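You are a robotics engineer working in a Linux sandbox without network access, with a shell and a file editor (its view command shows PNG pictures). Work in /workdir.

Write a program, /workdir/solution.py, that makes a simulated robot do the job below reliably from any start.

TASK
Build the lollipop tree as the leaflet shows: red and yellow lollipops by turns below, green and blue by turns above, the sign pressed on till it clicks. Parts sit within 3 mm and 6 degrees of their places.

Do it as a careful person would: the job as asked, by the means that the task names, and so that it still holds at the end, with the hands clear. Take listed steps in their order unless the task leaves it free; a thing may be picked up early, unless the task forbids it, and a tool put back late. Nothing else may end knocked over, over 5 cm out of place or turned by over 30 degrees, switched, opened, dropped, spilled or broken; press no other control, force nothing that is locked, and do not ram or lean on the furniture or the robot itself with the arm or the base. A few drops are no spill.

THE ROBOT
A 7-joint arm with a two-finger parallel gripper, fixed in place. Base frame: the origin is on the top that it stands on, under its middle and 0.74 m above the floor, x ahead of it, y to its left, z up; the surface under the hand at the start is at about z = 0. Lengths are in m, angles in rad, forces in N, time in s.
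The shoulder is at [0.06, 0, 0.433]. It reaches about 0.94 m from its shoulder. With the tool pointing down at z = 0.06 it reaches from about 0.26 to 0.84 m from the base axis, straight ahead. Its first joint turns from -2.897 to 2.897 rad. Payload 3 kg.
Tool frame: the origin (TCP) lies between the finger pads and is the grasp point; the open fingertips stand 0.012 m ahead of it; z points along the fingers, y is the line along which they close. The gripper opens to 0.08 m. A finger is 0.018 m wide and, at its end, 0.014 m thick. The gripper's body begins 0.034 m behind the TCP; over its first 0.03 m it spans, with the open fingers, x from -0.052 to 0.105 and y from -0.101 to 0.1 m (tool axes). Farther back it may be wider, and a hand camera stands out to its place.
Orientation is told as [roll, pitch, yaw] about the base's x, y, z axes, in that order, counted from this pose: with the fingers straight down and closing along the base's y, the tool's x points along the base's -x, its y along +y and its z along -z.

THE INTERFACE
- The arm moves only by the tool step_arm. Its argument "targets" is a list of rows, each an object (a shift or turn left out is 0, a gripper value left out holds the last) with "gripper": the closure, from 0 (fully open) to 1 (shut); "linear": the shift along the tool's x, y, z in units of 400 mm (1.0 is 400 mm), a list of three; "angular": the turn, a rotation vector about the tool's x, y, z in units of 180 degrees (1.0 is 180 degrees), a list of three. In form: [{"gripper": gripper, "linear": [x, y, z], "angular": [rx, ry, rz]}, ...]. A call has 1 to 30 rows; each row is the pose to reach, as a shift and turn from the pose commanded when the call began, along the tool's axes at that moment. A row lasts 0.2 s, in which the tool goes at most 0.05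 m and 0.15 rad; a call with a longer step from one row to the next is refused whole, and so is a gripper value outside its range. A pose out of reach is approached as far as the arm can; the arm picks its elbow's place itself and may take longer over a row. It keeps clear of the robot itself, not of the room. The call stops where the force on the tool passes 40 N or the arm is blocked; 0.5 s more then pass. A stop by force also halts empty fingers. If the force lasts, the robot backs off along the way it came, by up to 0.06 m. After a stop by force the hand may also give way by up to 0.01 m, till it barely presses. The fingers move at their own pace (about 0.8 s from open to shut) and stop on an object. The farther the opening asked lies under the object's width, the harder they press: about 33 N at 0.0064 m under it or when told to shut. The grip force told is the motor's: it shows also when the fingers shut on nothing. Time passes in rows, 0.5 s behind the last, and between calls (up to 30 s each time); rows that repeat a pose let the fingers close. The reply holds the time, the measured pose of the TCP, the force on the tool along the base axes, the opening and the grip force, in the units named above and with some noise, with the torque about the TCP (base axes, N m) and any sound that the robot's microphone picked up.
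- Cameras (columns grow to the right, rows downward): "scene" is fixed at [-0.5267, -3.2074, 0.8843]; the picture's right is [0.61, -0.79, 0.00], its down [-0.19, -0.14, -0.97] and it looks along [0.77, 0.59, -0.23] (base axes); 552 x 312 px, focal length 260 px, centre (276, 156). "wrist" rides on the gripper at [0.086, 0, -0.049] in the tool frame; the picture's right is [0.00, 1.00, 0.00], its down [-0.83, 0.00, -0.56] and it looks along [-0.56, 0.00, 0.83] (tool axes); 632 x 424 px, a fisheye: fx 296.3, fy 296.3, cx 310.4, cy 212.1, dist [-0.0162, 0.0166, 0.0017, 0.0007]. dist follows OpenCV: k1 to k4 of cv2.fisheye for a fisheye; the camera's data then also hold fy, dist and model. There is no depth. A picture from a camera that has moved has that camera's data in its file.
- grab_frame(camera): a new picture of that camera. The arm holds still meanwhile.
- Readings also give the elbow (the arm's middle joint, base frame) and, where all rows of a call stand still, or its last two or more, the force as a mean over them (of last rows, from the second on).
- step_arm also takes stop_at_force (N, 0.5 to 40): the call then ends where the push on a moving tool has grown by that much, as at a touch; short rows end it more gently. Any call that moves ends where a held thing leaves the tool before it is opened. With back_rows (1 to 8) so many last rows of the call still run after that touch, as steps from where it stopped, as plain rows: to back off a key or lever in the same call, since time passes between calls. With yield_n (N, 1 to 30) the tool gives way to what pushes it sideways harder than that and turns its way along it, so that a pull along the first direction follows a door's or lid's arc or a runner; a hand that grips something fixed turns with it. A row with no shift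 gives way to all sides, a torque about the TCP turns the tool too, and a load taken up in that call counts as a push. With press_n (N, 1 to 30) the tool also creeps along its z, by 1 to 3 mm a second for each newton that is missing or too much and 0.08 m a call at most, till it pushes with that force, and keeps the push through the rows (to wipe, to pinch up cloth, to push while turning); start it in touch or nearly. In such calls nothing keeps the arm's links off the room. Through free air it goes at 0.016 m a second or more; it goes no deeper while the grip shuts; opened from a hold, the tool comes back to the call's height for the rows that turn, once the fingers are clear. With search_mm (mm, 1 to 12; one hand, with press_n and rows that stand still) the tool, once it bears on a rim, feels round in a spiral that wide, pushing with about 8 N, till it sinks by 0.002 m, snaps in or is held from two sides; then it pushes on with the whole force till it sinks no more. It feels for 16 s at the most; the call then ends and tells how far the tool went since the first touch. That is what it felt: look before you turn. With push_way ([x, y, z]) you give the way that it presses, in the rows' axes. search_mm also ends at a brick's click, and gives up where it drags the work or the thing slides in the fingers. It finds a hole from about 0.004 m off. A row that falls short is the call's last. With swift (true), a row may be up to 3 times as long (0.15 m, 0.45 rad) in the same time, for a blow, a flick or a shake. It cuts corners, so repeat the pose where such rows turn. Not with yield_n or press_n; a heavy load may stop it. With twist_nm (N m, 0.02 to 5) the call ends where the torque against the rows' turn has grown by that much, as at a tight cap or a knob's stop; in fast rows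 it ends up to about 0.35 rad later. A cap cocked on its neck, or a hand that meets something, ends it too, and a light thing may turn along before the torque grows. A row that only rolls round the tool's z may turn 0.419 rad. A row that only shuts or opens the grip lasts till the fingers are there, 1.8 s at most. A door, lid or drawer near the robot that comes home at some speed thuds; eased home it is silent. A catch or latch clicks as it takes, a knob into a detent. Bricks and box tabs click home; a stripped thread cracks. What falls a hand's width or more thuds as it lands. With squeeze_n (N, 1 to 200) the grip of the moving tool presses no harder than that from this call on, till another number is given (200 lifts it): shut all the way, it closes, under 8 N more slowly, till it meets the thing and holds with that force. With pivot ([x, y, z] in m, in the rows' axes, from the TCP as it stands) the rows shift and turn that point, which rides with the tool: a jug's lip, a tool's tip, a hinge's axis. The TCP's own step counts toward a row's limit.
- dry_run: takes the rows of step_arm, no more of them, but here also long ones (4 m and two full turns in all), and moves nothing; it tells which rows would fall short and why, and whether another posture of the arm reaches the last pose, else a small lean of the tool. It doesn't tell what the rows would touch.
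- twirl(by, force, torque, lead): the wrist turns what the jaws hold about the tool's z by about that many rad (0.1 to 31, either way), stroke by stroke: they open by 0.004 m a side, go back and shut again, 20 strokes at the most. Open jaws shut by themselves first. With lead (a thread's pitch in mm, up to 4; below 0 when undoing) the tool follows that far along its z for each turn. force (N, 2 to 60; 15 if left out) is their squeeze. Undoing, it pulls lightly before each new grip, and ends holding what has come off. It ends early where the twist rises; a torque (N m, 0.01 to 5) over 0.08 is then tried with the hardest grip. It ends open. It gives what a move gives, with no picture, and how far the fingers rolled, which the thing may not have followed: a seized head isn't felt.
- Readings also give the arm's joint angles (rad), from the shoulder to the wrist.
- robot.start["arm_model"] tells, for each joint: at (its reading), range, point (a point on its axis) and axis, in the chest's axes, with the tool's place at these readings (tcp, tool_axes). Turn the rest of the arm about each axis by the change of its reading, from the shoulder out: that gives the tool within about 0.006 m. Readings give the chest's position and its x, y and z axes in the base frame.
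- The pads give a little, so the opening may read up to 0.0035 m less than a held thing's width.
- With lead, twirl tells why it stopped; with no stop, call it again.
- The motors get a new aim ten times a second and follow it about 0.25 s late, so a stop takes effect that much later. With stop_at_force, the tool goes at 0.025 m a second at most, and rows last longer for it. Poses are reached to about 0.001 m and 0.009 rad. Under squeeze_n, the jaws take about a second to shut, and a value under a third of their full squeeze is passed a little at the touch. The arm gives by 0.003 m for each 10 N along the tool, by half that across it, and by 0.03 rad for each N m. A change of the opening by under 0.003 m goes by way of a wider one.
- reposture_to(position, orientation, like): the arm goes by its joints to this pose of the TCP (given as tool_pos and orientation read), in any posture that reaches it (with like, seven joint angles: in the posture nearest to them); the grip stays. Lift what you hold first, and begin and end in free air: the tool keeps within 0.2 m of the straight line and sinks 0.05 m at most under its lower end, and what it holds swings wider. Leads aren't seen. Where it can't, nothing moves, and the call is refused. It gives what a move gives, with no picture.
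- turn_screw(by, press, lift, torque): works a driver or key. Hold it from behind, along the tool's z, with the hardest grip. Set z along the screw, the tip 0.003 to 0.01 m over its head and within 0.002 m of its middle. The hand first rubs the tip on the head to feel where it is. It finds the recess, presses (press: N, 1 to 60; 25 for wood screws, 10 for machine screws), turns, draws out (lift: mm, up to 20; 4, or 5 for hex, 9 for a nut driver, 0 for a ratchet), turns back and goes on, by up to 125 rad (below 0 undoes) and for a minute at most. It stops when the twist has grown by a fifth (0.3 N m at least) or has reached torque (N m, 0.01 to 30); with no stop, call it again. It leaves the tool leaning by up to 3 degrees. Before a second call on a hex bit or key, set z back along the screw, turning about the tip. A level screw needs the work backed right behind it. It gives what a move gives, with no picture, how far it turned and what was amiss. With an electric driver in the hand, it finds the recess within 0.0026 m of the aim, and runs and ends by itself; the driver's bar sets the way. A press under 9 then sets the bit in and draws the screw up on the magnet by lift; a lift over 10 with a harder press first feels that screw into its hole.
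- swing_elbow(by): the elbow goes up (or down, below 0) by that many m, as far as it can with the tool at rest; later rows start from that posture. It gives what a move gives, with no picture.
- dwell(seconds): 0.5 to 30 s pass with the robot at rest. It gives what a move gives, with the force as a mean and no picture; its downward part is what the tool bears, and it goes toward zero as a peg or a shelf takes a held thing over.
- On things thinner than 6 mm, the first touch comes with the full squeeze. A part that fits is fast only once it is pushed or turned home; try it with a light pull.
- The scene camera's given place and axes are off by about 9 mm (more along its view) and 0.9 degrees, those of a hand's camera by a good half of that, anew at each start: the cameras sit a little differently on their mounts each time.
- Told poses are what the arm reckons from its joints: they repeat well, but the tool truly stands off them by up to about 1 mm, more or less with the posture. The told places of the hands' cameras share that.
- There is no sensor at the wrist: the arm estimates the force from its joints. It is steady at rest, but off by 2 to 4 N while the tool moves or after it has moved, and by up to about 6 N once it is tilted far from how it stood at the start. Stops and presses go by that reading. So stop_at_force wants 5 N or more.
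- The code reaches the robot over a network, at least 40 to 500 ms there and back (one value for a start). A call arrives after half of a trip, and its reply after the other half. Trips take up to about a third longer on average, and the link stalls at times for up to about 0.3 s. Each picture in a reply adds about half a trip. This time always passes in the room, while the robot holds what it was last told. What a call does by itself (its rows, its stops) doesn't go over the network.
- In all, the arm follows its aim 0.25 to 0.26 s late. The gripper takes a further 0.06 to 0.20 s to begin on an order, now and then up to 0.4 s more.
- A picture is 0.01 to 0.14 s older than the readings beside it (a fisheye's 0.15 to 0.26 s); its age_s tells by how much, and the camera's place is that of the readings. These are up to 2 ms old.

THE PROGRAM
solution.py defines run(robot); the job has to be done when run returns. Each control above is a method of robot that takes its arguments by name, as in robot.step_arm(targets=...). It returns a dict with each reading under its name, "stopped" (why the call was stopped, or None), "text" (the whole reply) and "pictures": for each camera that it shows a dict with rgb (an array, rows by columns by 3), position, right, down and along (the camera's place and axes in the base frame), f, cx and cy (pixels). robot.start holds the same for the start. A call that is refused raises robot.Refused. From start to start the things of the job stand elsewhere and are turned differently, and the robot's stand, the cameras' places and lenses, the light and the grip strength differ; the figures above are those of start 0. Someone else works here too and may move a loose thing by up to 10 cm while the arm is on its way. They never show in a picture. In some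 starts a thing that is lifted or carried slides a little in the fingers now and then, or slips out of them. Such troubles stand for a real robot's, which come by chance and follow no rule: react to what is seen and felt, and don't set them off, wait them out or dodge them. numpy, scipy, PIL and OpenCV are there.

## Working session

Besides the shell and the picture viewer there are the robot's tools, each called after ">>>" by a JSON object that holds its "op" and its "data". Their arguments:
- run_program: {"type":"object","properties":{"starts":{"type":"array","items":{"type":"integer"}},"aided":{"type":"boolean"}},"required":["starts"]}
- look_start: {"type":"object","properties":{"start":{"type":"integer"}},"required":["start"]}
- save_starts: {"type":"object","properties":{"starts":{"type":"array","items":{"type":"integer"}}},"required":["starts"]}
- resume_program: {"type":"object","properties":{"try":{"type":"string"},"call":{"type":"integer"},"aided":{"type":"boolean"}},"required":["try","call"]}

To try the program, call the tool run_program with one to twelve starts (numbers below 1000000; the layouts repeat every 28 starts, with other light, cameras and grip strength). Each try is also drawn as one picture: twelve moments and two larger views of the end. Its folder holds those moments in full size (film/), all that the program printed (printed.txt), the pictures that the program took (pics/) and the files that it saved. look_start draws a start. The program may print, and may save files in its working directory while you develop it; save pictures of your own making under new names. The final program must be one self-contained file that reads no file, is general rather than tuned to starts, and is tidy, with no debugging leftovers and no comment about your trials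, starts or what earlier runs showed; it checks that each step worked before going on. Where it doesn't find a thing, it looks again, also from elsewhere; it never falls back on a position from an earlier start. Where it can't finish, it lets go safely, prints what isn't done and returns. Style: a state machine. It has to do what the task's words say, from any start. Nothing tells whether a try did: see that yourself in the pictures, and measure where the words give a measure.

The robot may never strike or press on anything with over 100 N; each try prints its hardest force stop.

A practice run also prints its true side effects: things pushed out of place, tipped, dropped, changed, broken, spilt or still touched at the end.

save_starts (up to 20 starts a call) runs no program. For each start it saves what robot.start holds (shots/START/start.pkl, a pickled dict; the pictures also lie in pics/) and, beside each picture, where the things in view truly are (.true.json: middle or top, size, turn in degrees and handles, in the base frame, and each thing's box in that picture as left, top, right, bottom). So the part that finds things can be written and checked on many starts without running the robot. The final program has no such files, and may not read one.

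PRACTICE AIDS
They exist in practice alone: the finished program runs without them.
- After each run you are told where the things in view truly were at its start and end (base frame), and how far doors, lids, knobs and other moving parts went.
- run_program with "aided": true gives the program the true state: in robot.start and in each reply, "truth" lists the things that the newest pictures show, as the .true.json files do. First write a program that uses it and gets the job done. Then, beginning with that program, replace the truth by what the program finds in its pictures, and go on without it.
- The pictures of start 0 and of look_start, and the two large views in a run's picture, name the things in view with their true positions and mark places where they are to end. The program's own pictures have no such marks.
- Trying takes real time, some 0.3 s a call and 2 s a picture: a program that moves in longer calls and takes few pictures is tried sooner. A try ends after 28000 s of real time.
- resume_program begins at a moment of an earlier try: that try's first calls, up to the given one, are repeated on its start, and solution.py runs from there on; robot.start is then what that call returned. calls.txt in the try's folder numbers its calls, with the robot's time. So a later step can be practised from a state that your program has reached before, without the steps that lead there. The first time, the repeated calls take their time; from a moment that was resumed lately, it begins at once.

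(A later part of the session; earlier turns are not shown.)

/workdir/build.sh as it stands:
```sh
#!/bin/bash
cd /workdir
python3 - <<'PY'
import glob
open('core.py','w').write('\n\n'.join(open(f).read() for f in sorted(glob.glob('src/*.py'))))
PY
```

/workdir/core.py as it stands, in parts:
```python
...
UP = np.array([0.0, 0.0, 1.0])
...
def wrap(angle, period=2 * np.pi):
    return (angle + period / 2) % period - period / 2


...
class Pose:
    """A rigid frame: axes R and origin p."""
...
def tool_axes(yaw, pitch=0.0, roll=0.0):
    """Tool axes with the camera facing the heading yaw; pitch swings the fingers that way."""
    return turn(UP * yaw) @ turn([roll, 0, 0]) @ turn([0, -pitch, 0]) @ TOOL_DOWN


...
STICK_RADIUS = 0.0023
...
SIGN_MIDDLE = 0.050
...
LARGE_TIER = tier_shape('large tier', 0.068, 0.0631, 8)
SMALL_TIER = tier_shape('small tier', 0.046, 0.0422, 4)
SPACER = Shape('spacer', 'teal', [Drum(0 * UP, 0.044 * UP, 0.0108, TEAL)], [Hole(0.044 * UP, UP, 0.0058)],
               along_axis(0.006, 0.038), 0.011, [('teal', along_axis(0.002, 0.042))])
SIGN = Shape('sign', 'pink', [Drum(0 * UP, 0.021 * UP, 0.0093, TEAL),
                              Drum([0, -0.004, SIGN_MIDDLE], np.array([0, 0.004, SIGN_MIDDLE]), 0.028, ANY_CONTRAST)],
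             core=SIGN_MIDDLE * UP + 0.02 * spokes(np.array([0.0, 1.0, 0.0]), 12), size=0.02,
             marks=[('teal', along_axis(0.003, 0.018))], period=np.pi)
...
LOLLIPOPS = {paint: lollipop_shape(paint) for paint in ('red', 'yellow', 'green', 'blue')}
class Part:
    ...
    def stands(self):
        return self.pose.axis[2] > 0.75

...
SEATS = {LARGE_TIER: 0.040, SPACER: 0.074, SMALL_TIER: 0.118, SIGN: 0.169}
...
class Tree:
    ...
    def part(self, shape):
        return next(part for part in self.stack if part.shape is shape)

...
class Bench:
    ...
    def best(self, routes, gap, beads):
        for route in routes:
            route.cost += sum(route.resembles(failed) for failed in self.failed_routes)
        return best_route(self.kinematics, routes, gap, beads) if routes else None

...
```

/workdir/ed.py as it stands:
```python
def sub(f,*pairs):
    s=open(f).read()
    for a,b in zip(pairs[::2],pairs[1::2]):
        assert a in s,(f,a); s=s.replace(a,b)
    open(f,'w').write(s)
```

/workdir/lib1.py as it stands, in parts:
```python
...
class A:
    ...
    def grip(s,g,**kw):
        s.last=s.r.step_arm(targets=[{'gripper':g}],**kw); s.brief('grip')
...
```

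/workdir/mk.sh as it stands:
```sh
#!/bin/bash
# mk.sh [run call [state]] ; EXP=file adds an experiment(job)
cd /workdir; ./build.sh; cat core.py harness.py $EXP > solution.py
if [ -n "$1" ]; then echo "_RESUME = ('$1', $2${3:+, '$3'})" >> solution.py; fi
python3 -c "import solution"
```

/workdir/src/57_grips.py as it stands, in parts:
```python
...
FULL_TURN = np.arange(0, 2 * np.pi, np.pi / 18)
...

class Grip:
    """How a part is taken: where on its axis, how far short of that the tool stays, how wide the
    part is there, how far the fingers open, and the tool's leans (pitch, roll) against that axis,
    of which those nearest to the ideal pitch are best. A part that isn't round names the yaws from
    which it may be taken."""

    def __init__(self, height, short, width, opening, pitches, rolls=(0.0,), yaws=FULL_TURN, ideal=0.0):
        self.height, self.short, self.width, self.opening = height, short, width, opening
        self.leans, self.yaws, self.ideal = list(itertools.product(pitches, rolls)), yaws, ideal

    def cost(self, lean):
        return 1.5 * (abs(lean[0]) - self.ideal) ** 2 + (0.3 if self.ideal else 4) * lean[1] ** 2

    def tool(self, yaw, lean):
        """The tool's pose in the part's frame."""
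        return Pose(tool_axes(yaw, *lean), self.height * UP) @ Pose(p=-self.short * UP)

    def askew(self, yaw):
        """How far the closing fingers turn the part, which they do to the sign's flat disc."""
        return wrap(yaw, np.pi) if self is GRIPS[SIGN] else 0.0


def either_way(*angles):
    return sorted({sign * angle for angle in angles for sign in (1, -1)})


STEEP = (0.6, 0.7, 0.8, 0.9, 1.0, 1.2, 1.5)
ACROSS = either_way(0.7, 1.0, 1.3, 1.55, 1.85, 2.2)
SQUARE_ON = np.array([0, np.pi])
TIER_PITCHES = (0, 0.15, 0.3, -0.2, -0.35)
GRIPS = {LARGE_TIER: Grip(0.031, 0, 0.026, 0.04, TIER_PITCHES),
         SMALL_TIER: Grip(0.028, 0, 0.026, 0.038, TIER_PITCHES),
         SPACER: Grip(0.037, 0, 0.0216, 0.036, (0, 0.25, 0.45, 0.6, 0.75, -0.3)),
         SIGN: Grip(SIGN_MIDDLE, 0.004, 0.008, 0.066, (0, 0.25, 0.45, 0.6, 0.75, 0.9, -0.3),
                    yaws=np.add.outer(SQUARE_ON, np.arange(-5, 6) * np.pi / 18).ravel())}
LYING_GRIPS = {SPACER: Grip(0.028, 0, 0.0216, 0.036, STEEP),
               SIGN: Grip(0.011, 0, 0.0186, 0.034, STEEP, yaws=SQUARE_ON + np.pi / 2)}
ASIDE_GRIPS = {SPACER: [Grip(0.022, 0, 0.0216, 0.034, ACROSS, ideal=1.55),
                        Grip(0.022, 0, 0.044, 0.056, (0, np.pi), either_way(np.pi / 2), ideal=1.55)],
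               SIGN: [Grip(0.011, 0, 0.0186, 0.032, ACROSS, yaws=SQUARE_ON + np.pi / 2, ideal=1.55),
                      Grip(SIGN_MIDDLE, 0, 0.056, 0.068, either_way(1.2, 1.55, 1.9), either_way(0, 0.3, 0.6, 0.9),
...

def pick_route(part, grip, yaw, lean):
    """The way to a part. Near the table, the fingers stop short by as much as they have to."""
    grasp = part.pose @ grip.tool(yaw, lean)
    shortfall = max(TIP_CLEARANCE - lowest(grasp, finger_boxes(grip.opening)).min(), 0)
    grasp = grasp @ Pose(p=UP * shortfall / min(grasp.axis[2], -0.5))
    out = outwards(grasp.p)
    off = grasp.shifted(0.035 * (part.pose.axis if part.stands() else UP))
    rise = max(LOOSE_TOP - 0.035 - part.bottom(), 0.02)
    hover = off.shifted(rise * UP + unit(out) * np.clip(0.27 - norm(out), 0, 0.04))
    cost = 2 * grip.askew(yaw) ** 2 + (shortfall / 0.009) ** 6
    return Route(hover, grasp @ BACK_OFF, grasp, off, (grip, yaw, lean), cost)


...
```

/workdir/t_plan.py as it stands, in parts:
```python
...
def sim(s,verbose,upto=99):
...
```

```bash
cd /workdir && cat src/70_job*; cat harness.py; cat t_plan.py allplan.sh
```

```text
# ---------------------------------------------------------------- the job

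TOUCH, BUMP = 6.0, 12.0
MOST_SETBACKS, MOST_MISSES = 24, 7
AIMS = 0.0013 * np.array([(0, 0, 0), (0, 0, 0), (1, 0, 0), (-1, 0, 0), (0, 1, 0), (0, -1, 0), (2, 0, 0), (-2, 0, 0)])
SIDES = (-1.55, 0.0, 1.55, 3.1)


def high_outlooks(place, sides=SIDES):
    yaws = bearing(outwards(place)) + np.array(sides)
    return [Pose(tool_axes(yaw, -0.3), place * FLAT - 0.08 * heading(yaw) + 0.41 * UP) for yaw in yaws]


def low_outlooks(place, height, sides=SIDES):
    yaws = bearing(outwards(place)) + np.array(sides[::-1])
    return [Pose(tool_axes(yaw), place * FLAT - 0.02 * heading(yaw) + height * UP) for yaw in yaws]


def table_outlooks(table):
    """Outlooks along the middle of the table, from one end to the other."""
    places = [table([0.28, side, 0]) for side in (-0.45, -0.22, 0.22, 0.45)]
    return [pose for place in places if norm(outwards(place)) > 0.25 for pose in high_outlooks(place, SIDES[:3])]


def backdrop_outlooks(spots):
    """Poses in which the load is seen against the bare table, in light from one side and another."""
    yaws = [bearing(outwards(spot)) + side for spot, side in zip(spots, (0, 1, -1, 2, -2, 0.5, -0.5, 3))]
    return [Pose(tool_axes(yaw), spot - 0.07 * heading(yaw) + 0.19 * UP) for spot, yaw in zip(spots, yaws)]


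class Setback(Exception):
    """A step has not worked. The place, if there is one, has to be looked at again."""

    def __init__(self, reason, place=None):
        super().__init__(reason)
        self.place = place


def require(condition, reason, place=None):
    if not condition:
        raise Setback(reason, place)


class Job:
    """The state machine: each state is a method that returns the next one. A setback in any of
    them leads to `recover`."""

    def __init__(self, robot):
        self.arm = Arm(robot)
        self.bench = Bench(self.arm.kinematics)
        self.views, self.rounds, self.doubtful, self.way_back = [], [], [], []
        self.part = self.grip = self.socket = self.pick = self.route = self.load_view = None
        self.setbacks, self.misses, self.pole_seen = 0, 0, False

    def run(self, state):
        while state:
            try:
                state = state()
            except Setback as setback:
                print(setback)
                self.doubtful += [] if setback.place is None else [setback.place]
                state = self.recover

    # ---- moves that the states share

    def go(self, posture):
        arm = self.arm
        postures = self.bench.travel(arm.posture, posture, arm.gap, arm.load)
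        return bool(postures) and arm.travel(postures)

    def advance(self, pose):
        """Goes on to the pose with care, and notes the way back."""
        self.way_back.insert(0, self.arm.pose)
        require(self.arm.move(pose, step=0.01, rest=1, stop_at_force=BUMP), 'The hand did not get through.')

    def views_from(self, poses):
        """Yields a view from each of the poses that can be reached."""
        arm = self.arm
        for pose, posture in self.bench.stations(poses, arm.gap, arm.load):
            if self.go(posture):
                arm.move(pose)
                yield arm.look(learn_seat=not self.bench.tree)
            require(not arm.load or self.holding(), 'The part has left the fingers.')

    def retreat(self):
        self.arm.move(*self.way_back, step=0.01)
        self.way_back = []

    def holding(self):
        return self.arm.gap > self.grip.width / 2

    def push(self, beyond, force):
        """Goes in along the route, at most that far beyond its end, till the force is met. Tells how
        far short of the end it stopped."""
        arm, end = self.arm, self.route.contact
        way = unit(end.p - self.route.near.p)
        arm.move(end.shifted(beyond * way), step=0.002, stop_at_force=force)
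        require(self.holding(), 'The part has left the fingers.')
        return (end.p - arm.pose.p) @ way

    def set_down(self):
        """Lowers the load onto a free spot, or else where the hand is, and lets go of it."""
        arm = self.arm
        route = self.bench.way_down(arm.load, self.grip) or self.pick
        self.go(route.posture)
        height = Part(arm.load.shape, arm.pose @ arm.load.pose).bottom()
        top = arm.pose
        arm.move(top.shifted((0.012 - height) * UP), step=0.01, stop_at_force=BUMP)
        arm.move(arm.pose.shifted(-0.012 * UP * (not arm.stopped)), step=0.002, stop_at_force=TOUCH)
        arm.set_gap(self.grip.opening)
        arm.load = None
        self.doubtful.append(arm.pose.p)
        arm.move(arm.pose @ BACK_OFF, top, step=0.02)

    # ---- states: taking stock

    def seek_foot(self):
        """Looks about from where the hand is till the foot shows, and then at the foot from all sides."""
        views, here = [self.arm.look()], self.arm.pose.p
        for side in SIDES + SIDES:
            for guess in standing_places(FOOT, Chart(views, 0.4 * heading(0.0), 0.8))[:1]:
                self.views = list(self.views_from(high_outlooks(guess)))
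                views += self.views
                for place in standing_places(FOOT, Chart(self.views or views, guess, 0.25))[:1]:
                    self.views += self.views_from(low_outlooks(place, 0.27))
                    if len(self.views) > 3 and self.bench.calibrate(self.views, place):
                        self.rounds = [table_outlooks(self.bench.table)]
                        return self.take_stock
            views += self.views_from([Pose(tool_axes(bearing(here) + side), here * FLAT + HIGH_TRAVEL * UP)])
        return self.finish

    def survey(self):
        """Starts afresh with views of the tree and of the places in doubt."""
        bench, tree = self.bench, self.bench.tree.guide.pose.p
        if not self.arm.load:
            self.arm.set_gap(FULL_GAP)
        places = [bench.outlook_place(place) for place in self.doubtful[-1:] if norm((place - tree) * FLAT) > 0.12]
        outlooks = [pose for place in places for pose in low_outlooks(place, TRAVEL_HEIGHT, SIDES[:3])]
        self.rounds = [outlooks + high_outlooks(tree) + low_outlooks(tree, TRAVEL_HEIGHT), table_outlooks(bench.table)]
        self.views, self.doubtful = [self.arm.look()], []
        return self.search

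    def search(self):
        """Adds the next round of views, as long as there is one."""
        if not self.rounds:
            return self.finish
        self.views += self.views_from([pose.shifted(0.07 * UP * bool(self.arm.load)) for pose in self.rounds.pop(0)])
        return self.take_stock

    def take_stock(self):
        if not self.bench.take_stock(self.views, self.arm.load, self.arm.heard_click()):
            return self.search
        return self.gauge if self.arm.load else self.choose

    def choose(self):
        """Picks the next part. Without one, the table is looked over before the job is ended."""
        plan = next(filter(None, self.bench.plans()), None)
        if plan:
            self.part, self.route, self.socket = plan
            self.grip, self.views = self.route.choice[0], []
            return self.approach
        if not self.views:
            return self.survey
        return self.search if self.bench.tree.wanted() else self.finish

    # ---- states: taking a part

    def approach(self):
        """Brings the open fingers round the part, and finds it anew at each stage."""
        arm, part, views = self.arm, self.part, []
        planned = self.route.contact
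        require(self.go(self.route.posture) and arm.set_gap(self.grip.opening), 'The way to the part was barred.')
        for stage in ('hover', 'near', 'contact'):
            self.advance(getattr(self.route, stage))
            views.append(arm.look())
            found, score = self.bench.refind(part, views)
            require(score > 0.35, f'The {part.shape.name} is not where it was.', part.middle())
            part.pose = found.pose
            self.route = pick_route(part, *self.route.choice)
            distance, angle = planned.gap_to(self.route.contact)
            if distance > 0.012 or angle > 0.25:
                return self.replan
        self.load_view = views[-1]
        return self.grasp

    def replan(self):
        """Chooses anew, since the part does not lie as the route to it took for granted."""
        self.retreat()
        self.setbacks += 1
        return self.choose if self.setbacks < MOST_SETBACKS else self.finish

    def grasp(self):
        arm, part, route, grip = self.arm, self.part, self.route, self.grip
        arm.set_gap(0.0)
        if abs(arm.gap - grip.width) > 0.004:
            arm.set_gap(grip.opening)
            raise Setback(f'The grip on the {part.shape.name} missed.', part.middle())
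        turned = upright((0, 0, 0), grip.askew(route.choice[1]))
        arm.load = Part(part.shape, arm.pose.inverse() @ part.pose @ turned)
        self.bench.loose.remove(part)
        self.pick, self.misses = route, 0
        lifted_off = arm.move(route.off, step=0.01, stop_at_force=BUMP)
        arm.move(route.hover, rest=1)
        route.posture, self.way_back = arm.posture, []
        require(lifted_off and self.holding(), f'The {part.shape.name} was not lifted.')
        return self.lay_down if self.socket is ASIDE else self.gauge

    def gauge(self):
        """Measures how the part sits in the fingers, before changing backgrounds till two measures agree."""
        arm, load, measures = self.arm, self.arm.load, []
        for view in itertools.chain([arm.look()], self.views_from(backdrop_outlooks(self.bench.spots))):
            require(self.holding(), 'The part has left the fingers.')
            moved = has_moved(load, self.load_view, view)
            found = gauged(load, view, moved)
            settled = found and borne_out(found, measures + [load] * (not moved))
            if settled:
                arm.load, self.load_view, self.views = settled, view, []
                return self.carry
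            measures += [found] * bool(found)
        self.misses += 2
        raise Setback(f'The {load.shape.name} is not clearly seen in the fingers.')

    def carry(self):
        load = self.arm.load
        sockets = [socket for shape, socket in self.bench.tree.wanted() if shape is load.shape]
        for self.socket in sorted(sockets, key=lambda socket: socket != self.socket):
            route = self.bench.way_home(load, self.grip, self.socket)
            if route:
                self.route = route
                require(self.go(route.posture), 'The way to the tree was cut short.')
                return self.align
        return self.lay_down

    def lay_down(self):
        """Sets down a part that can't go to its place as it is held, to take it up anew."""
        self.set_down()
        self.setbacks += 1
        return self.survey if self.setbacks < MOST_SETBACKS else self.finish

    # ---- states: putting a part on

    def align(self):
        """Brings the part just before its place, finding the tree anew at each stage."""
        arm, tree, load = self.arm, self.bench.tree, self.arm.load
        guide = tree.part(self.socket[0]) if self.socket else tree.guide
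        aimed = Part(load.shape, load.pose.shifted(AIMS[self.misses % len(AIMS)]))
        for stage in ('hover', 'near', 'near', 'near'):
            self.advance(getattr(self.route, stage))
            view = arm.look()
            require(self.holding() and (self.setbacks % 4 == 3 or not has_moved(load, self.load_view, view)),
                    f'The {load.shape.name} has slid in the fingers.')
            self.pole_seen = tree.track(guide, [view])
            require(self.pole_seen is not False, 'The tree is not where it was.', guide.pose.p)
            self.route = home_route(tree, aimed, self.socket, self.route.choice)
            if norm((arm.pose @ load.pose).p - (self.route.near @ load.pose).p) < 0.0008:
                break
        self.misses += 1
        self.advance(self.route.near)
        return self.plant if self.socket else self.press_on if load.shape is SIGN else self.thread

    def thread(self):
        """Slides a tier or the spacer down the pole. Where the load hid the tree, the pole has to come through."""
        arm, name = self.arm, self.arm.load.shape.name
        self.way_back.insert(0, arm.pose)
        if self.push(0.0, TOUCH) > 0.003:
            threaded = (arm.pose @ arm.load.pose).p[2] < POLE_TOP - 0.006
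            require(threaded and self.push(0.0, BUMP) < 0.02, f'The {name} did not go onto the pole.')
        if not self.pole_seen:
            top = arm.load.pose @ Pose(p=arm.load.shape.holes[0].centre + 0.002 * UP)
            share, _ = support(Part(POLE_END, top), [arm.look().of_load()], within=3.0)
            require(share > 0.5, f'The pole does not come through the {name}.', arm.pose.p)
        return self.release

    def press_on(self):
        """Presses the sign on till it clicks."""
        self.way_back.insert(0, self.arm.pose)
        for force in (TOUCH, 2 * TOUCH, 3 * TOUCH):
            if self.push(0.006, force) > 0.01 or self.arm.heard_click():
                break
        require(self.arm.heard_click(), 'The sign has not clicked.')
        return self.release

    def plant(self):
        """Pushes the stick to the bottom of its socket, and by it turns the tier into line."""
        arm, tree = self.arm, self.bench.tree
        self.way_back.insert(0, arm.pose)
        require(abs(self.push(0.007, TOUCH)) < 0.004, 'The stick did not meet the bottom of its socket.')
        tier = tree.part(self.socket[0])
        tree.track(tier, [arm.look()])
        twist = np.clip(tree.twist(self.socket), -0.2, 0.2)
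        if abs(twist) > 0.04:
            pole, eased = upright(tier.pose.p), arm.pose.shifted(0.002 * (arm.pose @ arm.load.pose).axis)
            turns = [pole @ upright((0, 0, 0), angle) @ pole.inverse() for angle in np.linspace(0, twist, 5)]
            if arm.move(*[motion @ eased for motion in turns], stop_at_force=BUMP):
                tier.pose = turns[-1] @ tier.pose
        return self.release

    def release(self):
        arm = self.arm
        hover = arm.pose @ self.route.contact.inverse() @ self.route.hover
        self.part.pose = arm.pose @ arm.load.pose
        require(arm.set_gap(self.grip.opening), 'The fingers did not open.')
        arm.load, self.way_back = None, [hover]
        require(arm.move(arm.pose @ BACK_OFF, hover, step=0.02, rest=1), 'The hand did not come clear.')
        self.way_back = []
        return self.check

    def check(self):
        """Makes sure that the part has stayed in its place."""
        tree, shape, views = self.bench.tree, self.part.shape, [self.arm.look()]
        if self.socket:
            placed = tree.track(tree.part(self.socket[0]), views) is not False and tree.fill(self.socket, shape.paint, views)
        else:
            placed = (shape is not SIGN or self.arm.heard_click()) and tree.take_on(shape, self.part.pose.yaw, views)
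        require(placed, f'The {shape.name} is not seen in its place.', self.part.pose.p)
        self.setbacks = 0
        return self.choose

    # ---- states: trouble and the end

    def recover(self):
        """Goes back the way that the hand came, and decides what has to be seen again."""
        arm = self.arm
        self.setbacks += 1
        self.bench.failed_routes.append(self.route)
        if arm.load and not self.holding():
            print(f'The {arm.load.shape.name} has slipped out of the fingers.')
            arm.load = None
            self.doubtful.append(arm.pose.p)
        self.retreat()
        if self.setbacks >= MOST_SETBACKS:
            return self.finish
        if arm.load and self.misses >= MOST_MISSES:
            return self.lay_down
        return self.survey if self.doubtful or not arm.load or self.setbacks % 3 == 0 else self.gauge

    def finish(self):
        arm, tree = self.arm, self.bench.tree
        if arm.load:
            self.set_down()
        arm.travel([arm.posture, lifted(arm.kinematics, arm.posture, HIGH_TRAVEL)])
        if not tree:
            print('Not done: the foot of the tree was not found.')
        elif tree.lacking():
            print('Not on the tree: ' + ', '.join(f'{count} x {shape.name}' for shape, count in tree.lacking().items()))
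        else:
            print('The tree is built.')


def run(robot):
    job = Job(robot)
    job.run(job.seek_foot)


# ================= DEV HARNESS
import pickle as _pk, time as _tm, sys as _sys, traceback as _tb
class _Rec:
    def __init__(s, robot):
        s._r, s.start, s.Refused, s.n, s.clock = robot, robot.start, robot.Refused, 0, 0
        s.f = open('rec.pkl', 'wb'); _pk.dump(('start', {}, robot.start), s.f)
    def __getattr__(s, name):
        def f(**kw):
            s.n += 1
            try: r = getattr(s._r, name)(**kw)
            except s.Refused as e:
                _pk.dump((name, kw, str(e)), s.f); _log('   REFUSED', name, e); raise
            _pk.dump((name, kw, r), s.f); s.f.flush()
            if r.get('stopped') or r.get('heard'): _log('   call', s.n, name, 'stopped:', (r.get('stopped') or '')[:60], 'heard:', r.get('heard'), r.get('contact_force'))
            s.clock = r.get('clock', getattr(s, 'clock', 0))
            return r
        return f
_LOG = None
def _log(*a):
    print(*a, file=_LOG or _sys.stdout, flush=True)
def _f(p): return np.round(np.array(p) * 1000, 1).tolist()
_print = print
def _instrument(rec):
    g = globals()
    def wrap_state(name):
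        fn = getattr(Job, name)
        def w(self, *a, **k):
            t = _tm.time(); n = rec.n
            _log(f'[{n}] t={getattr(rec, "clock", 0):.0f} {name}', self.part.shape.name if self.part else '')
            _SNAP[n] = (name, _dumps(self)); _pk.dump((n, name, _SNAP[n][1]), _SF); _SF.flush()
            try: r = fn(self, *a, **k)
            except Setback as e: _log('   SETBACK', e, '|', (self.arm.stopped or '')[:70]); raise
            if name in ('choose', 'carry') and r.__name__ in ('approach', 'align'): _log('   route', self.part.shape.name, _f(self.part.pose.p), _fmt(self.socket), _fmt(self.route.choice), round(self.route.cost, 2), np.round(self.route.posture, 2), f'{_tm.time() - t:.1f}s')
            if name == 'take_stock': b = self.bench; _log('   loose', [(p.shape.name[:6] + '!' * p.astray, _f(p.pose.p)) for p in b.loose], 'foot', _f(b.tree.stack[0].pose.p), 'err', _f(self.arm.rig.error), 'stack', [round(np.degrees(p.pose.yaw)) for p in b.tree.stack], 'filled', len(b.tree.filled), 'leaflet', len(b.leaflet), 'spots', len(b.spots), f'{_tm.time() - t:.1f}s')
            return r
        w.__name__ = name; setattr(Job, name, w)
    for name in _STATES: 
        if hasattr(Job, name): wrap_state(name)
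    bf = g['best_fit']
    def best_fit(shape, poses, views, *a, **k):
        p, s = bf(shape, poses, views, *a, **k)
        if len(views) <= 3:
            d = poses[0].inverse() @ p.pose; held = views[0].told is views[0].rig.seat
            _log(f'   fit@{rec.n} {"held " * held}{shape.name} x{len(poses)} score {s:.2f} shift', _f(p.pose.p - poses[0].p), 'turn', np.round(np.degrees(turn_of(d.R)), 1).tolist())
        if True:
            _FITS.append((rec.n, shape.name + '*' * (views[0].told is views[0].rig.seat), p.pose.R, p.pose.p, poses[0].R, poses[0].p, s, views[0].rig.error, views[0].rig.gains, views[0].rig.seat.R, views[0].rig.seat.p))
        return p, s
    g['best_fit'] = best_fit
    def after(owner, name, show):
        fn = getattr(owner, name) if owner else g[name]
        def w(*a, **k):
            r = fn(*a, **k); _log('   ' + name, show(r, *a)); return r
        setattr(owner, name, w) if owner else g.__setitem__(name, w)
    after(None, 'has_moved', lambda r, *a: r)
    after(None, 'gauged', lambda r, load, *a: r and _f(r.pose(r.shape.box[0, 0] * UP) - load.pose(r.shape.box[0, 0] * UP)))
    after(None, 'along_streak', lambda r, *a: round(float(r[1]), 2))
    after(Job, 'push', lambda r, *a: round(r * 1000, 1))
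    after(Tree, 'twist', lambda r, *a: round(np.degrees(r), 1))
    after(Bench, 'travel', lambda r, *a: r and [round(float(p.p[2]), 2) for p in a[0].kinematics.poses(np.array(r))])
    sp = g['support']
    def support(part, *a, **k):
        r = sp(part, *a, **k)
        if part.shape is POLE_END: _log('   pole', r)
        return r
    g['support'] = support
def _fmt(c):
    if isinstance(c, tuple): return '(' + ' '.join(_fmt(x) for x in c) + ')'
    return c if isinstance(c, str) else c.name if isinstance(c, Shape) else '' if c is None or isinstance(c, Grip) else str(round(float(c), 2))
_FITS = []; _SNAP = {}; _SF = None
import io as _io
_SH = {s.name: s for s in [FOOT, LARGE_TIER, SMALL_TIER, SPACER, SIGN, BLOCK_PIECE, *LOLLIPOPS.values()]}
_GR = list(GRIPS.values()) + list(LYING_GRIPS.values()) + sum(ASIDE_GRIPS.values(), [])
def _dumps(job):
    f = _io.BytesIO(); p = _pk.Pickler(f)
    def pid(o):
        if isinstance(o, Shape): return ('shape', o.name)
        if isinstance(o, Grip): return ('grip', _GR.index(o))
        if isinstance(o, _Rec): return ('robot',)
        if isinstance(o, View) and o is not job.load_view: return ('none',)
        if job.load_view is not None and (o is job.load_view.light): return ('none',)
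        if job.load_view is not None and (o is job.load_view.rgb): return ('rgb', o.astype(np.uint8).tobytes(), o.shape)
        if isinstance(o, type) and o.__name__ in globals() and globals()[o.__name__] is o: return ('class', o.__name__)
        if o is job: return ('job',)
    p.persistent_id = pid; p.dump(job.__dict__); return f.getvalue()
def _loads(b, rec):
    job = Job.__new__(Job); u = _pk.Unpickler(_io.BytesIO(b))
    u.persistent_load = lambda k: {'shape': lambda: _SH[k[1]], 'robot': lambda: rec, 'grip': lambda: _GR[k[1]], 'none': lambda: None, 'rgb': lambda: np.frombuffer(k[1], np.uint8).reshape(k[2]).astype(np.float32), 'class': lambda: globals()[k[1]], 'job': lambda: job}[k[0]]()
    job.__dict__.update(u.load()); return job
def _snaps(run):
    out = []
    with open(f'/workdir/runs/{run}/states.pkl', 'rb') as f:
        while True:
            try: out.append(_pk.load(f))
            except Exception: return out
def _resume(rec, run, n, name=None):
    n, name, b = [s for s in _snaps(run) if s[0] == n and name in (None, s[1])][0]
    job = _loads(b, rec); rec.n = n
    _pk.dump(('resumed', {}, (run, n)), rec.f)
    if 'experiment' in globals(): return experiment(job)
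    job.run(getattr(job, name))
_STATES = 'seek_foot survey search take_stock choose approach grasp replan gauge carry lay_down align thread press_on plant release check recover finish'.split()
_run = run
def run(robot):
    global _LOG, _SF
    _SF = open('states.pkl', 'wb')
    _LOG = open('log.txt', 'w')
    rec = _Rec(robot); _instrument(rec); t = _tm.time()
    try: _resume(rec, *_RESUME) if '_RESUME' in globals() else _run(rec)
    except Exception: _log(_tb.format_exc()); print(_tb.format_exc()[-600:])
    _pk.dump(_FITS, open('fits.pkl', 'wb'))
    print('calls', rec.n, 'clock', rec.clock, 'real', round(_tm.time() - t))
from rec import *
import types,time,os
def fmt(c):
    if isinstance(c, tuple): return '(' + ' '.join(fmt(x) for x in c) + ')'
    return c.name[0] if isinstance(c, Shape) else '' if c is None or isinstance(c,Grip) else str(round(float(c), 2))
def load(s):
    w=pickle.load(open(f'worlds/{s}.pk','rb')); b=Bench(Kinematics(w['start']))
    b.tree=Tree(Part(FOOT,w['foot'])); b.loose=[Part(SH[n],p) for n,p in w['loose']]; b.blocks=[Part(BLOCK_PIECE,p) for p in w['blocks']]; b.leaflet,b.carton,b.spots,b.wall,b.table=w['leaflet'],w['carton'],w['spots'],w['wall'],w['table']
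    return b,np.array(w['start']['joint angles'])
def trav(b,q,goal,gap,ld):
    P=b.travel(q,goal,gap,ld)
    if not P: return '[NONE]'
    r=travel_room(b.kinematics,P,gap,ld,b.beads())
    return (f'[{r:.1f}]' if r<0.85 else '')+('^' if len(P)>4 else '')
def sim(s,verbose,upto=99):
    b,q=load(s); out=[]; t0=time.time(); n=0
    while b.tree.wanted() and n<upto:
        n+=1; t=time.time(); plan=next(filter(None,b.plans()),None)
        if not plan:
            sh=b.tree.wanted()[0][0]; out.append('FAIL '+sh.name)
            if sh not in SEATS: out.append(str([(p.shape.paint,p.pose.p[:2].round(2)) for p in b.loose])+str([(fmt(k),p.paint) for p,k in b.tree.wanted()])); break
            b.loose=[p for p in b.loose if p.shape is not sh]; b.tree.stack.append(Part(sh,b.tree.seat(sh,b.tree.guide.pose.yaw))); continue
        p,r,socket=plan; g,yaw,lean=r.choice; ld=Part(p.shape,g.tool(yaw-g.askew(yaw),lean).inverse())
        t1=trav(b,q,r.posture,g.opening,None); b.loose.remove(p)
        if socket is ASIDE:
            h=b.way_down(ld,g); out.append(f'ASIDE:{p.shape.paint}{r.cost:.1f}<{lean[0]},{lean[1]}>/{h and round(h.cost,1)}')
            if not h: break
            p.pose=h.contact@ld.pose; p.astray=True; b.loose.append(p); b.spots=np.array([x for x in b.spots if norm(x-p.middle()*FLAT)>0.09]); q=h.posture
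            if n>24: break
            continue
        h=b.way_home(ld,g,socket)
        if h is None: out.append('NOHOME '+p.shape.name); break
        t2=trav(b,r.posture,h.posture,g.width,ld); q=h.posture
        if verbose: print(p.shape.name[:6],p.pose.p[:2],fmt(r.choice),round(r.cost,2),r.posture,'|',fmt(socket),fmt(h.choice),round(h.cost,2),round(time.time()-t,1),t1,t2)
        out.append(f'{t1}{r.cost:.1f}/{t2}{h.cost:.1f}'+(f'<{lean[0]},{lean[1]}>' if any(lean) else '')+('T' if abs(r.posture[4])>1.2 else ''))
        if p.shape in SEATS: b.tree.stack.append(Part(p.shape,b.tree.seat(p.shape,b.tree.guide.pose.yaw+h.choice)))
        else: b.tree.filled[socket]=p.shape.paint
    if upto==99: print(s,f'{time.time()-t0:.0f}s',*out,flush=True)
    return b,q
if __name__=='__main__':
    for s in ([int(a) for a in sys.argv[1:] if a!='-q'] or sorted(int(f[:-3]) for f in os.listdir('worlds'))): sim(s,len(sys.argv)==2)
#!/bin/bash
W=($(ls worlds | sed 's/.pk//' | sort -n)); [ $# -gt 0 ] && W=("$@")
printf '%s\n' "${W[@]}" | OMP_NUM_THREADS=1 xargs -P2 -I{} python3 t_plan.py {} -q | grep -v '^No part' | sort -n
```

```bash
cd /workdir && cat ed.py && python3 - <<'PY'
from ed import sub
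s=open('src/57_grips.py').read()
a=s.index('class Grip:'); b=s.index('def pick_route(')
new='''class Grip:
    """How a part is taken: where on its axis, how far short of that the tool stays, how wide the
    part is there, how far the fingers open, and the tool's leans (pitch, roll) against that axis,
    of which those nearest to the ideal pitch are best. A part that isn't round names the yaws from
    which it may be taken; the closing fingers turn it square if it is flat."""

    def __init__(self, height, short, width, opening, pitches, rolls=(0.0,), yaws=FULL_TURN, ideal=0.0, flat=False):
        self.height, self.short, self.width, self.opening = height, short, width, opening
        self.leans, self.yaws, self.ideal, self.flat = list(itertools.product(pitches, rolls)), yaws, ideal, flat

    def cost(self, lean):
        """Leaning and shallow grips are less sure."""
        return (1.5 * (abs(lean[0]) - self.ideal) ** 2 + (0.3 if self.ideal else 4) * lean[1] ** 2
                + (self.short / 0.015) ** 2)

    def tool(self, yaw, lean):
        """The tool's pose in the part's frame."""
        return Pose(tool_axes(yaw, *lean), self.height * UP) @ Pose(p=-self.short * UP)

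    def askew(self, yaw):
        """How far the closing fingers turn the part."""
        return wrap(yaw, np.pi) if self.flat else 0.0


def either_way(*angles):
    return sorted({sign * angle for angle in angles for sign in (1, -1)})


STEEP = (0.6, 0.7, 0.8, 0.9, 1.0, 1.2, 1.5)
ACROSS = either_way(0.7, 1.0, 1.3, 1.55, 1.85, 2.2)
EDGE_ON = np.array([np.pi / 2, -np.pi / 2])
FACE_ON = np.add.outer([0, np.pi], np.arange(-5, 6) * np.pi / 18).ravel()
TIER_PITCHES = (0, 0.15, 0.3, -0.2, -0.35)
SIGN_PITCHES = (0, 0.25, 0.45, 0.6, 0.75, 0.9, -0.3)
GRIPS = {LARGE_TIER: [Grip(0.031, 0, 0.026, 0.04, TIER_PITCHES)],
         SMALL_TIER: [Grip(0.028, 0, 0.026, 0.038, TIER_PITCHES)],
         SPACER: [Grip(0.037, 0, 0.0216, 0.036, (0, 0.25, 0.45, 0.6, 0.75, -0.3))],
         SIGN: [Grip(SIGN_MIDDLE, short, 0.008, 0.066, SIGN_PITCHES, yaws=FACE_ON, flat=True)
                for short in (0.006, 0.013)]}
LYING_GRIPS = {SPACER: [Grip(0.028, 0, 0.0216, 0.036, STEEP)],
               SIGN: [Grip(0.011, 0, 0.0186, 0.034, STEEP, yaws=EDGE_ON)]}
ASIDE_GRIPS = {SPACER: [Grip(0.022, 0, 0.0216, 0.034, ACROSS, ideal=1.55),
                        Grip(0.022, 0, 0.044, 0.056, (0, np.pi), either_way(np.pi / 2), ideal=1.55)],
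               SIGN: [Grip(0.011, 0, 0.0186, 0.032, ACROSS, yaws=EDGE_ON, ideal=1.55),
                      Grip(SIGN_MIDDLE, 0, 0.056, 0.068, either_way(1.2, 1.55, 1.9), either_way(0, 0.3, 0.6, 0.9),
                           EDGE_ON, ideal=1.55)]}
for lollipop in LOLLIPOPS.values():
    GRIPS[lollipop] = [Grip(0, 0.002, 0.032, 0.041, (-0.38, -0.3, -0.2, 0, 0.2, 0.3, 0.4, 0.5, 0.6, 0.8),
                            either_way(0, 0.15, 0.3))]
    LYING_GRIPS[lollipop] = [Grip(0, 0.002, 0.032, 0.046, (0.4, 0.5) + STEEP, either_way(0, 0.3))]
    ASIDE_GRIPS[lollipop] = [Grip(0, 0.003, 0.032, 0.043, [0.3, 0.5] + ACROSS, either_way(0, 0.35, 0.7, 1), ideal=1.4),
                             Grip(-0.05, 0, 2 * STICK_RADIUS, 0.018, ACROSS, ideal=1.4)]


def takes(part, aside):
    """The ways to take the part, each a grip and a lean, the best ones first. A part that is only
    to be put aside may be taken in more ways than one that is to go onto the tree."""
    grips = GRIPS[part.shape]
    if part.shape in LYING_GRIPS and not (part.stands() and part.shape in SEATS):
        grips = ASIDE_GRIPS[part.shape] if aside else grips if part.stands() else LYING_GRIPS[part.shape]
    return sorted(((grip, lean) for grip in grips for lean in grip.leans), key=lambda take: take[0].cost(take[1]))


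'''
open('src/57_grips.py','w').write(s[:a]+new+s[b:])
sub('harness.py',"_GR = list(GRIPS.values()) + list(LYING_GRIPS.values()) + sum(ASIDE_GRIPS.values(), [])","_GR = sum([*GRIPS.values(), *LYING_GRIPS.values(), *ASIDE_GRIPS.values()], [])")
PY
./build.sh; cat rec.py | head -40; cat tmp/plan1.txt
```

```text
def sub(f,*pairs):
    s=open(f).read()
    for a,b in zip(pairs[::2],pairs[1::2]):
        assert a in s,(f,a); s=s.replace(a,b)
    open(f,'w').write(s)
from dev import *
import sys
np.set_printoptions(precision=2,suppress=True,linewidth=200)
SH={s.name:s for s in [FOOT,LARGE_TIER,SMALL_TIER,SPACER,SIGN,*LOLLIPOPS.values()]}
def rundir(r): return (glob.glob('runs/'+r.replace('s','_start') if '_' not in r else 'runs/'+r) or sorted(glob.glob(f'runs/{r}*')))[-1]
class Run:
    def __init__(s,r):
        s.dir=rundir(r); s.calls=[]
        with open(s.dir+'/rec.pkl','rb') as f:
            while True:
                try: s.calls.append(pickle.load(f))
                except Exception: break
        if len(s.calls)>1 and s.calls[1][0]=='resumed':
            r,n=s.calls[1][2]; old=Run(r); s.calls=old.calls[:n+1]+s.calls[2:]; s.old=[f for f in old.fits if f[0]<=n]
        try: s.fits=getattr(s,'old',[])+pickle.load(open(s.dir+'/fits.pkl','rb'))
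        except Exception: s.fits=[]
    def state(s,n):
        while not isinstance(s.calls[n][2],dict) or 'finger_gap' not in s.calls[n][2]: n-=1
        return s.calls[n][2]
    def looks(s): return [n for n,c in enumerate(s.calls) if c[0]=='grab_frame']
    def view(s,n):
        f=min(s.fits,key=lambda f:abs(f[0]-n)); rig=Rig(Pose(f[9],f[10])); rig.error,rig.gains=f[7],f[8]
        return View(s.calls[n][2]['pictures']['wrist'],rig,s.state(n)['finger_gap'])
    def parts(s,n,prior=False): return [Part(SH[f[1].rstrip('*')],(s.view(n).tool if f[1][-1]=='*' else Pose())@Pose(*(f[4:6] if prior else f[2:4]))) for f in s.fits if f[0]==n and f[1].rstrip('*') in SH]
if __name__=='__main__':
    import os
    if os.path.exists('tmp/m1.png'): os.remove('tmp/m1.png')
    R=Run(sys.argv[1]); cols=int(sys.argv[2]); sc=float(sys.argv[3]); box=list(map(int,sys.argv[4].split(','))) if ',' in sys.argv[4] else None; ims=[]
    for a in sys.argv[5:]:
        n=min(R.looks(),key=lambda k:abs(k-int(a.rstrip('r')))); v=R.view(n); P=[] if a.endswith('r') else R.parts(n)
        im=draw(v,P[-1:] if len({p.shape for p in P})==1 else P,sc=sc)
        if box: x,y,w,h=[int(b*sc) for b in box]; im=np.ascontiguousarray(im[y:y+h,x:x+w])
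        cv2.putText(im,a,(4,14),0,0.5,(0,255,255),1); ims.append(im)
    show.grid(ims,cols)
2 170s 0.0/0.0 0.7/0.0<0.45,0.0> 0.0/0.0 0.5/0.0<0.45,0.0> 0.3/[0.4]^0.4<-0.2,0> 0.3/[0.7]0.2<-0.2,0> 0.3/0.0<-0.2,0> 0.3/0.0<-0.2,0> 0.5/0.2<0.5,0> 0.5/0.0<0.6,0> 0.6/0.1<0.6,0> 4.1/0.0<0.2,0.15>T 0.3/[0.7]^0.4<-0.2,0> 0.3/0.1 0.4/0.4<0.8,0> 0.5/[0.8]0.1<0.8,0>
3 101s 0.0/0.0 0.0/0.0<0.25,0.0> 0.1/0.0 0.5/0.0<0.25,0.0> 0.3/[0.8]^0.1<-0.2,0> 0.3/[0.5]0.1<-0.2,0> 0.3/0.0<-0.2,0> 0.3/0.1<-0.2,0> 0.6/0.0<0.6,0> 0.4/0.4<0.8,0> 1.1/0.3<0.6,0> ASIDE:blue0.1<-1.0,0>/0.9 ASIDE:green0.1<-1.0,0>/1.3 2.0/2.2<0.8,-0.15> 1.6/0.6<0.8,0>T 0.6/0.8<0.8,0>T 0.3/0.0 0.3/0.0
4 135s 0.0/0.0 0.0/0.0<0.25,0.0> 0.0/0.0 0.5/0.0<0.25,0.0> 0.3/[0.7]0.1<-0.2,0> 0.3/^0.1<-0.2,0> 0.3/[0.8]0.2 0.3/0.0<-0.2,0> 0.4/0.3<0.6,0> 0.5/0.0<0.5,0> 3.4/0.0T 0.8/0.2<0.6,0> 0.3/0.1<-0.2,0> 0.3/[0.6]0.1 0.8/[0.8]0.0<0.8,0> 0.6/0.0<0.6,0>
6 96s 0.8/0.0<0.3,0.0> 0.0/0.0<-0.3,0.0> 0.0/0.0 0.6/0.0<0.45,0.0> 0.3/^0.1<-0.2,0> 0.3/[0.6]^0.2<-0.2,0> 0.6/[0.8]0.0<-0.2,0> 0.3/0.0<-0.2,0> 0.4/0.0<-0.2,0> 1.5/0.1<-0.3,0> 1.9/0.0<0.3,-0.15> 0.5/0.0<0.4,0> 0.3/0.3<-0.2,0> 0.3/0.1<-0.2,0> 0.4/0.2<0.4,0> 0.3/0.0<0.4,0>
10 130s 0.0/0.0 0.2/0.0<0.45,0.0> 0.1/0.0<0.15,0.0> 0.5/0.0<0.45,0.0> 0.3/[0.7]0.1<-0.3,0> 0.3/[0.7]^0.1<-0.2,0> 0.3/0.2 0.3/0.0<-0.2,0> 0.7/0.3<-0.38,0> 0.4/0.2<0.5,0> 1.5/0.0<0.2,0>T 3.1/0.0<0.2,0.15>T 0.3/0.1<-0.2,0> 0.3/[0.6]0.1 0.4/[0.8]0.1<0.8,0> 0.6/0.0<0.6,0>
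19 152s 0.0/0.0 0.1/0.0<0.25,0.0> 0.1/0.0 0.5/0.0<0.45,0.0> 0.3/[0.8]^0.3<-0.2,0> 0.3/[0.6]0.3<-0.2,0> 0.3/[0.8]0.2<-0.2,0> 0.3/[0.7]0.0<-0.2,0> 0.8/0.0<0.4,0> 0.6/0.2<0.6,0> 0.9/0.0<0.5,0> 3.3/0.0<0,0.15>T 0.3/0.2<-0.2,0> 0.3/[0.7]0.1 0.4/[0.8]0.0<0.8,0> 0.4/0.3<0.8,0>
21 128s 0.0/0.0 0.9/0.0<-0.3,0.0>T 0.1/0.0 0.6/0.0<0.75,0.0> 0.3/0.0<-0.2,0> 0.3/[0.8]0.0<-0.2,0> 0.3/0.2 0.3/0.0<-0.2,0> 0.4/0.2<0.5,0> 0.3/0.0<0.5,0> 1.0/0.0<0.5,0> 2.5/0.0<-0.2,0>T 0.3/0.1<-0.2,0> 0.3/[0.7]0.1 0.5/[0.8]0.0<0.8,0> 0.6/0.0<0.5,0>
27 169s 0.6/0.0<-0.35,0.0> 0.0/0.0<0.25,0.0> 0.0/0.0 FAIL sign 0.4/[0.8]^0.4<-0.38,0> 0.3/[0.8]0.5 0.3/0.2<-0.2,0> 0.3/[0.8]0.1<-0.2,0> 1.5/0.1<-0.3,0> 1.0/0.1<-0.2,0> 1.5/0.0<0.2,0>T 1.5/0.1<-0.2,0.15> 0.3/0.6<-0.3,0> 0.3/0.2 0.6/[0.8]0.3<-0.2,0> 0.6/0.0<0.4,0>
```

```bash
cd /workdir && cat > t_s4.py <<'EOF'
from t_plan import *
for s in map(int,sys.argv[1:]):
    print('world',s); sim(s,True,4)
EOF
(OMP_NUM_THREADS=1 python3 t_s4.py 27 0 15 > tmp/a.txt &  OMP_NUM_THREADS=1 python3 t_s4.py 11 18 1 > tmp/b.txt; wait); cat tmp/a.txt tmp/b.txt
```

```text
world 27
large  [ 0.29 -0.04] ( 5.59 (-0.35 0.0)) 0.6 [-0.17  0.07  0.    2.88  0.03  0.54  0.02] |  0.52 0.0 1.6  
spacer [0.87 0.03] ( 0.0 (0.25 0.0)) 0.01 [ 0.04  1.09 -0.    1.12 -0.01  0.68  0.04] |  2.79 0.0 0.5  
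small  [ 0.74 -0.05] ( 3.84 (0.0 0.0)) 0.04 [-0.07  0.79  0.    1.64  0.    0.71 -2.78] |  1.57 0.0 0.3  
sign [ 0.93 -0.01] ( -0.35 (0.75 0.0)) 0.69 [-0.12  1.17  0.19  1.16  0.15  0.09 -0.42] |  1.57 0.03 2.2  
world 0
large  [0.26 0.  ] ( 2.97 (0.0 0.0)) 0.99 [-0.54  0.29  0.79  2.75  2.27 -0.27  1.56] |  3.69 0.0 1.7  
spacer [ 0.84 -0.06] ( 0.0 (0.25 0.0)) 0.0 [-0.08  0.98  0.01  1.33  0.02  0.58 -0.1 ] |  5.93 0.0 0.7  
small  [ 0.67 -0.05] ( 0.7 (0.0 0.0)) 0.04 [-0.07  0.61  0.    1.98  0.    0.55 -0.6 ] |  2.36 0.0 0.3  
sign [ 0.91 -0.06] ( -0.52 (0.6 0.0)) 0.8 [-0.21  1.14  0.2   1.08  0.41  0.49 -1.01] |  3.14 0.0 2.0  
world 15
large  [0.72 0.33] ( 4.01 (0.0 0.0)) 0.0 [ 0.46  0.93  0.    1.36  0.    0.85 -2.98] |  1.7 0.0 0.5  
spacer [0.17 0.3 ] ( 0.7 (-0.3 0.0)) 0.16 [1.19 0.11 0.02 2.78 0.29 0.53 0.24] |  4.54 0.0 0.8  
small  [0.33 0.34] ( 2.27 (0.0 0.0)) 0.04 [ 0.9   0.3   0.    2.59  0.    0.25 -1.66] |  1.57 0.0 0.3  
sign [0.1 0.3] ( 3.14 (0.45 0.0)) 0.41 [ 1.35  0.06  0.01  2.76  0.38  0.73 -2.87] |  3.14 0.0 0.7  
world 11
large  [ 0.28 -0.06] ( 0.35 (-0.35 0.0)) 0.61 [-0.27  0.07 -0.    2.88 -0.02  0.54 -0.01] |  6.01 0.0 1.5  [0.7]
spacer [ 0.84 -0.07] ( 5.93 (0.25 0.0)) 0.0 [-0.05  1.   -0.03  1.3  -0.07  0.61  0.34] |  3.84 0.0 0.4  
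small  [ 0.7  -0.05] ( 2.27 (0.0 0.0)) 0.04 [-0.07  0.69  0.    1.83  0.    0.62 -2.31] |  0.0 0.0 0.3  
sign [ 0.91 -0.04] ( -0.52 (0.6 0.0)) 0.97 [-0.17  1.14  0.18  1.12  0.31  0.37 -0.77] |  3.14 0.0 1.6  
world 18
large  [ 0.72 -0.23] ( 1.4 (0.0 0.0)) 0.0 [-0.33  0.83  0.    1.55  0.    0.76 -1.97] |  0.2 0.0 0.4  [0.7]
spacer [0.37 0.17] ( 3.14 (0.25 0.0)) 0.02 [ 0.45  0.16  0.03  2.72  0.23  0.5  -2.88] |  5.76 0.0 0.6  
small  [0.46 0.07] ( 5.41 (0.0 0.0)) 0.04 [ 0.17  0.25 -0.    2.69 -0.    0.21  0.56] |  2.36 0.0 0.4  
sign [0.31 0.21] ( 0.0 (-0.3 0.0)) 0.36 [0.67 0.08 0.01 2.74 0.15 0.62 0.16] |  3.14 0.0 0.8  
world 1
large  [ 0.74 -0.23] ( 5.76 (0.0 0.0)) 0.0 [-0.32  0.87 -0.    1.49 -0.    0.79  0.35] |  0.08 0.0 0.3  
spacer [0.33 0.11] ( 3.32 (0.45 0.0)) 0.06 [ 0.35  0.13  0.01  2.74  0.12  0.71 -3.07] |  5.59 0.0 1.2  
small  [0.51 0.02] ( 0.7 (0.0 0.0)) 0.04 [ 0.05  0.32 -0.    2.54 -0.    0.28  0.03] |  5.5 0.0 0.3  [0.8]
sign [0.28 0.16] ( 3.32 (0.6 0.0)) 0.43 [ 0.48  0.09  0.01  2.74  0.33  0.89 -2.96] |  0.0 0.0 2.3  
```

```bash
cd /workdir && ./mk.sh
```

```text
(no output)
```

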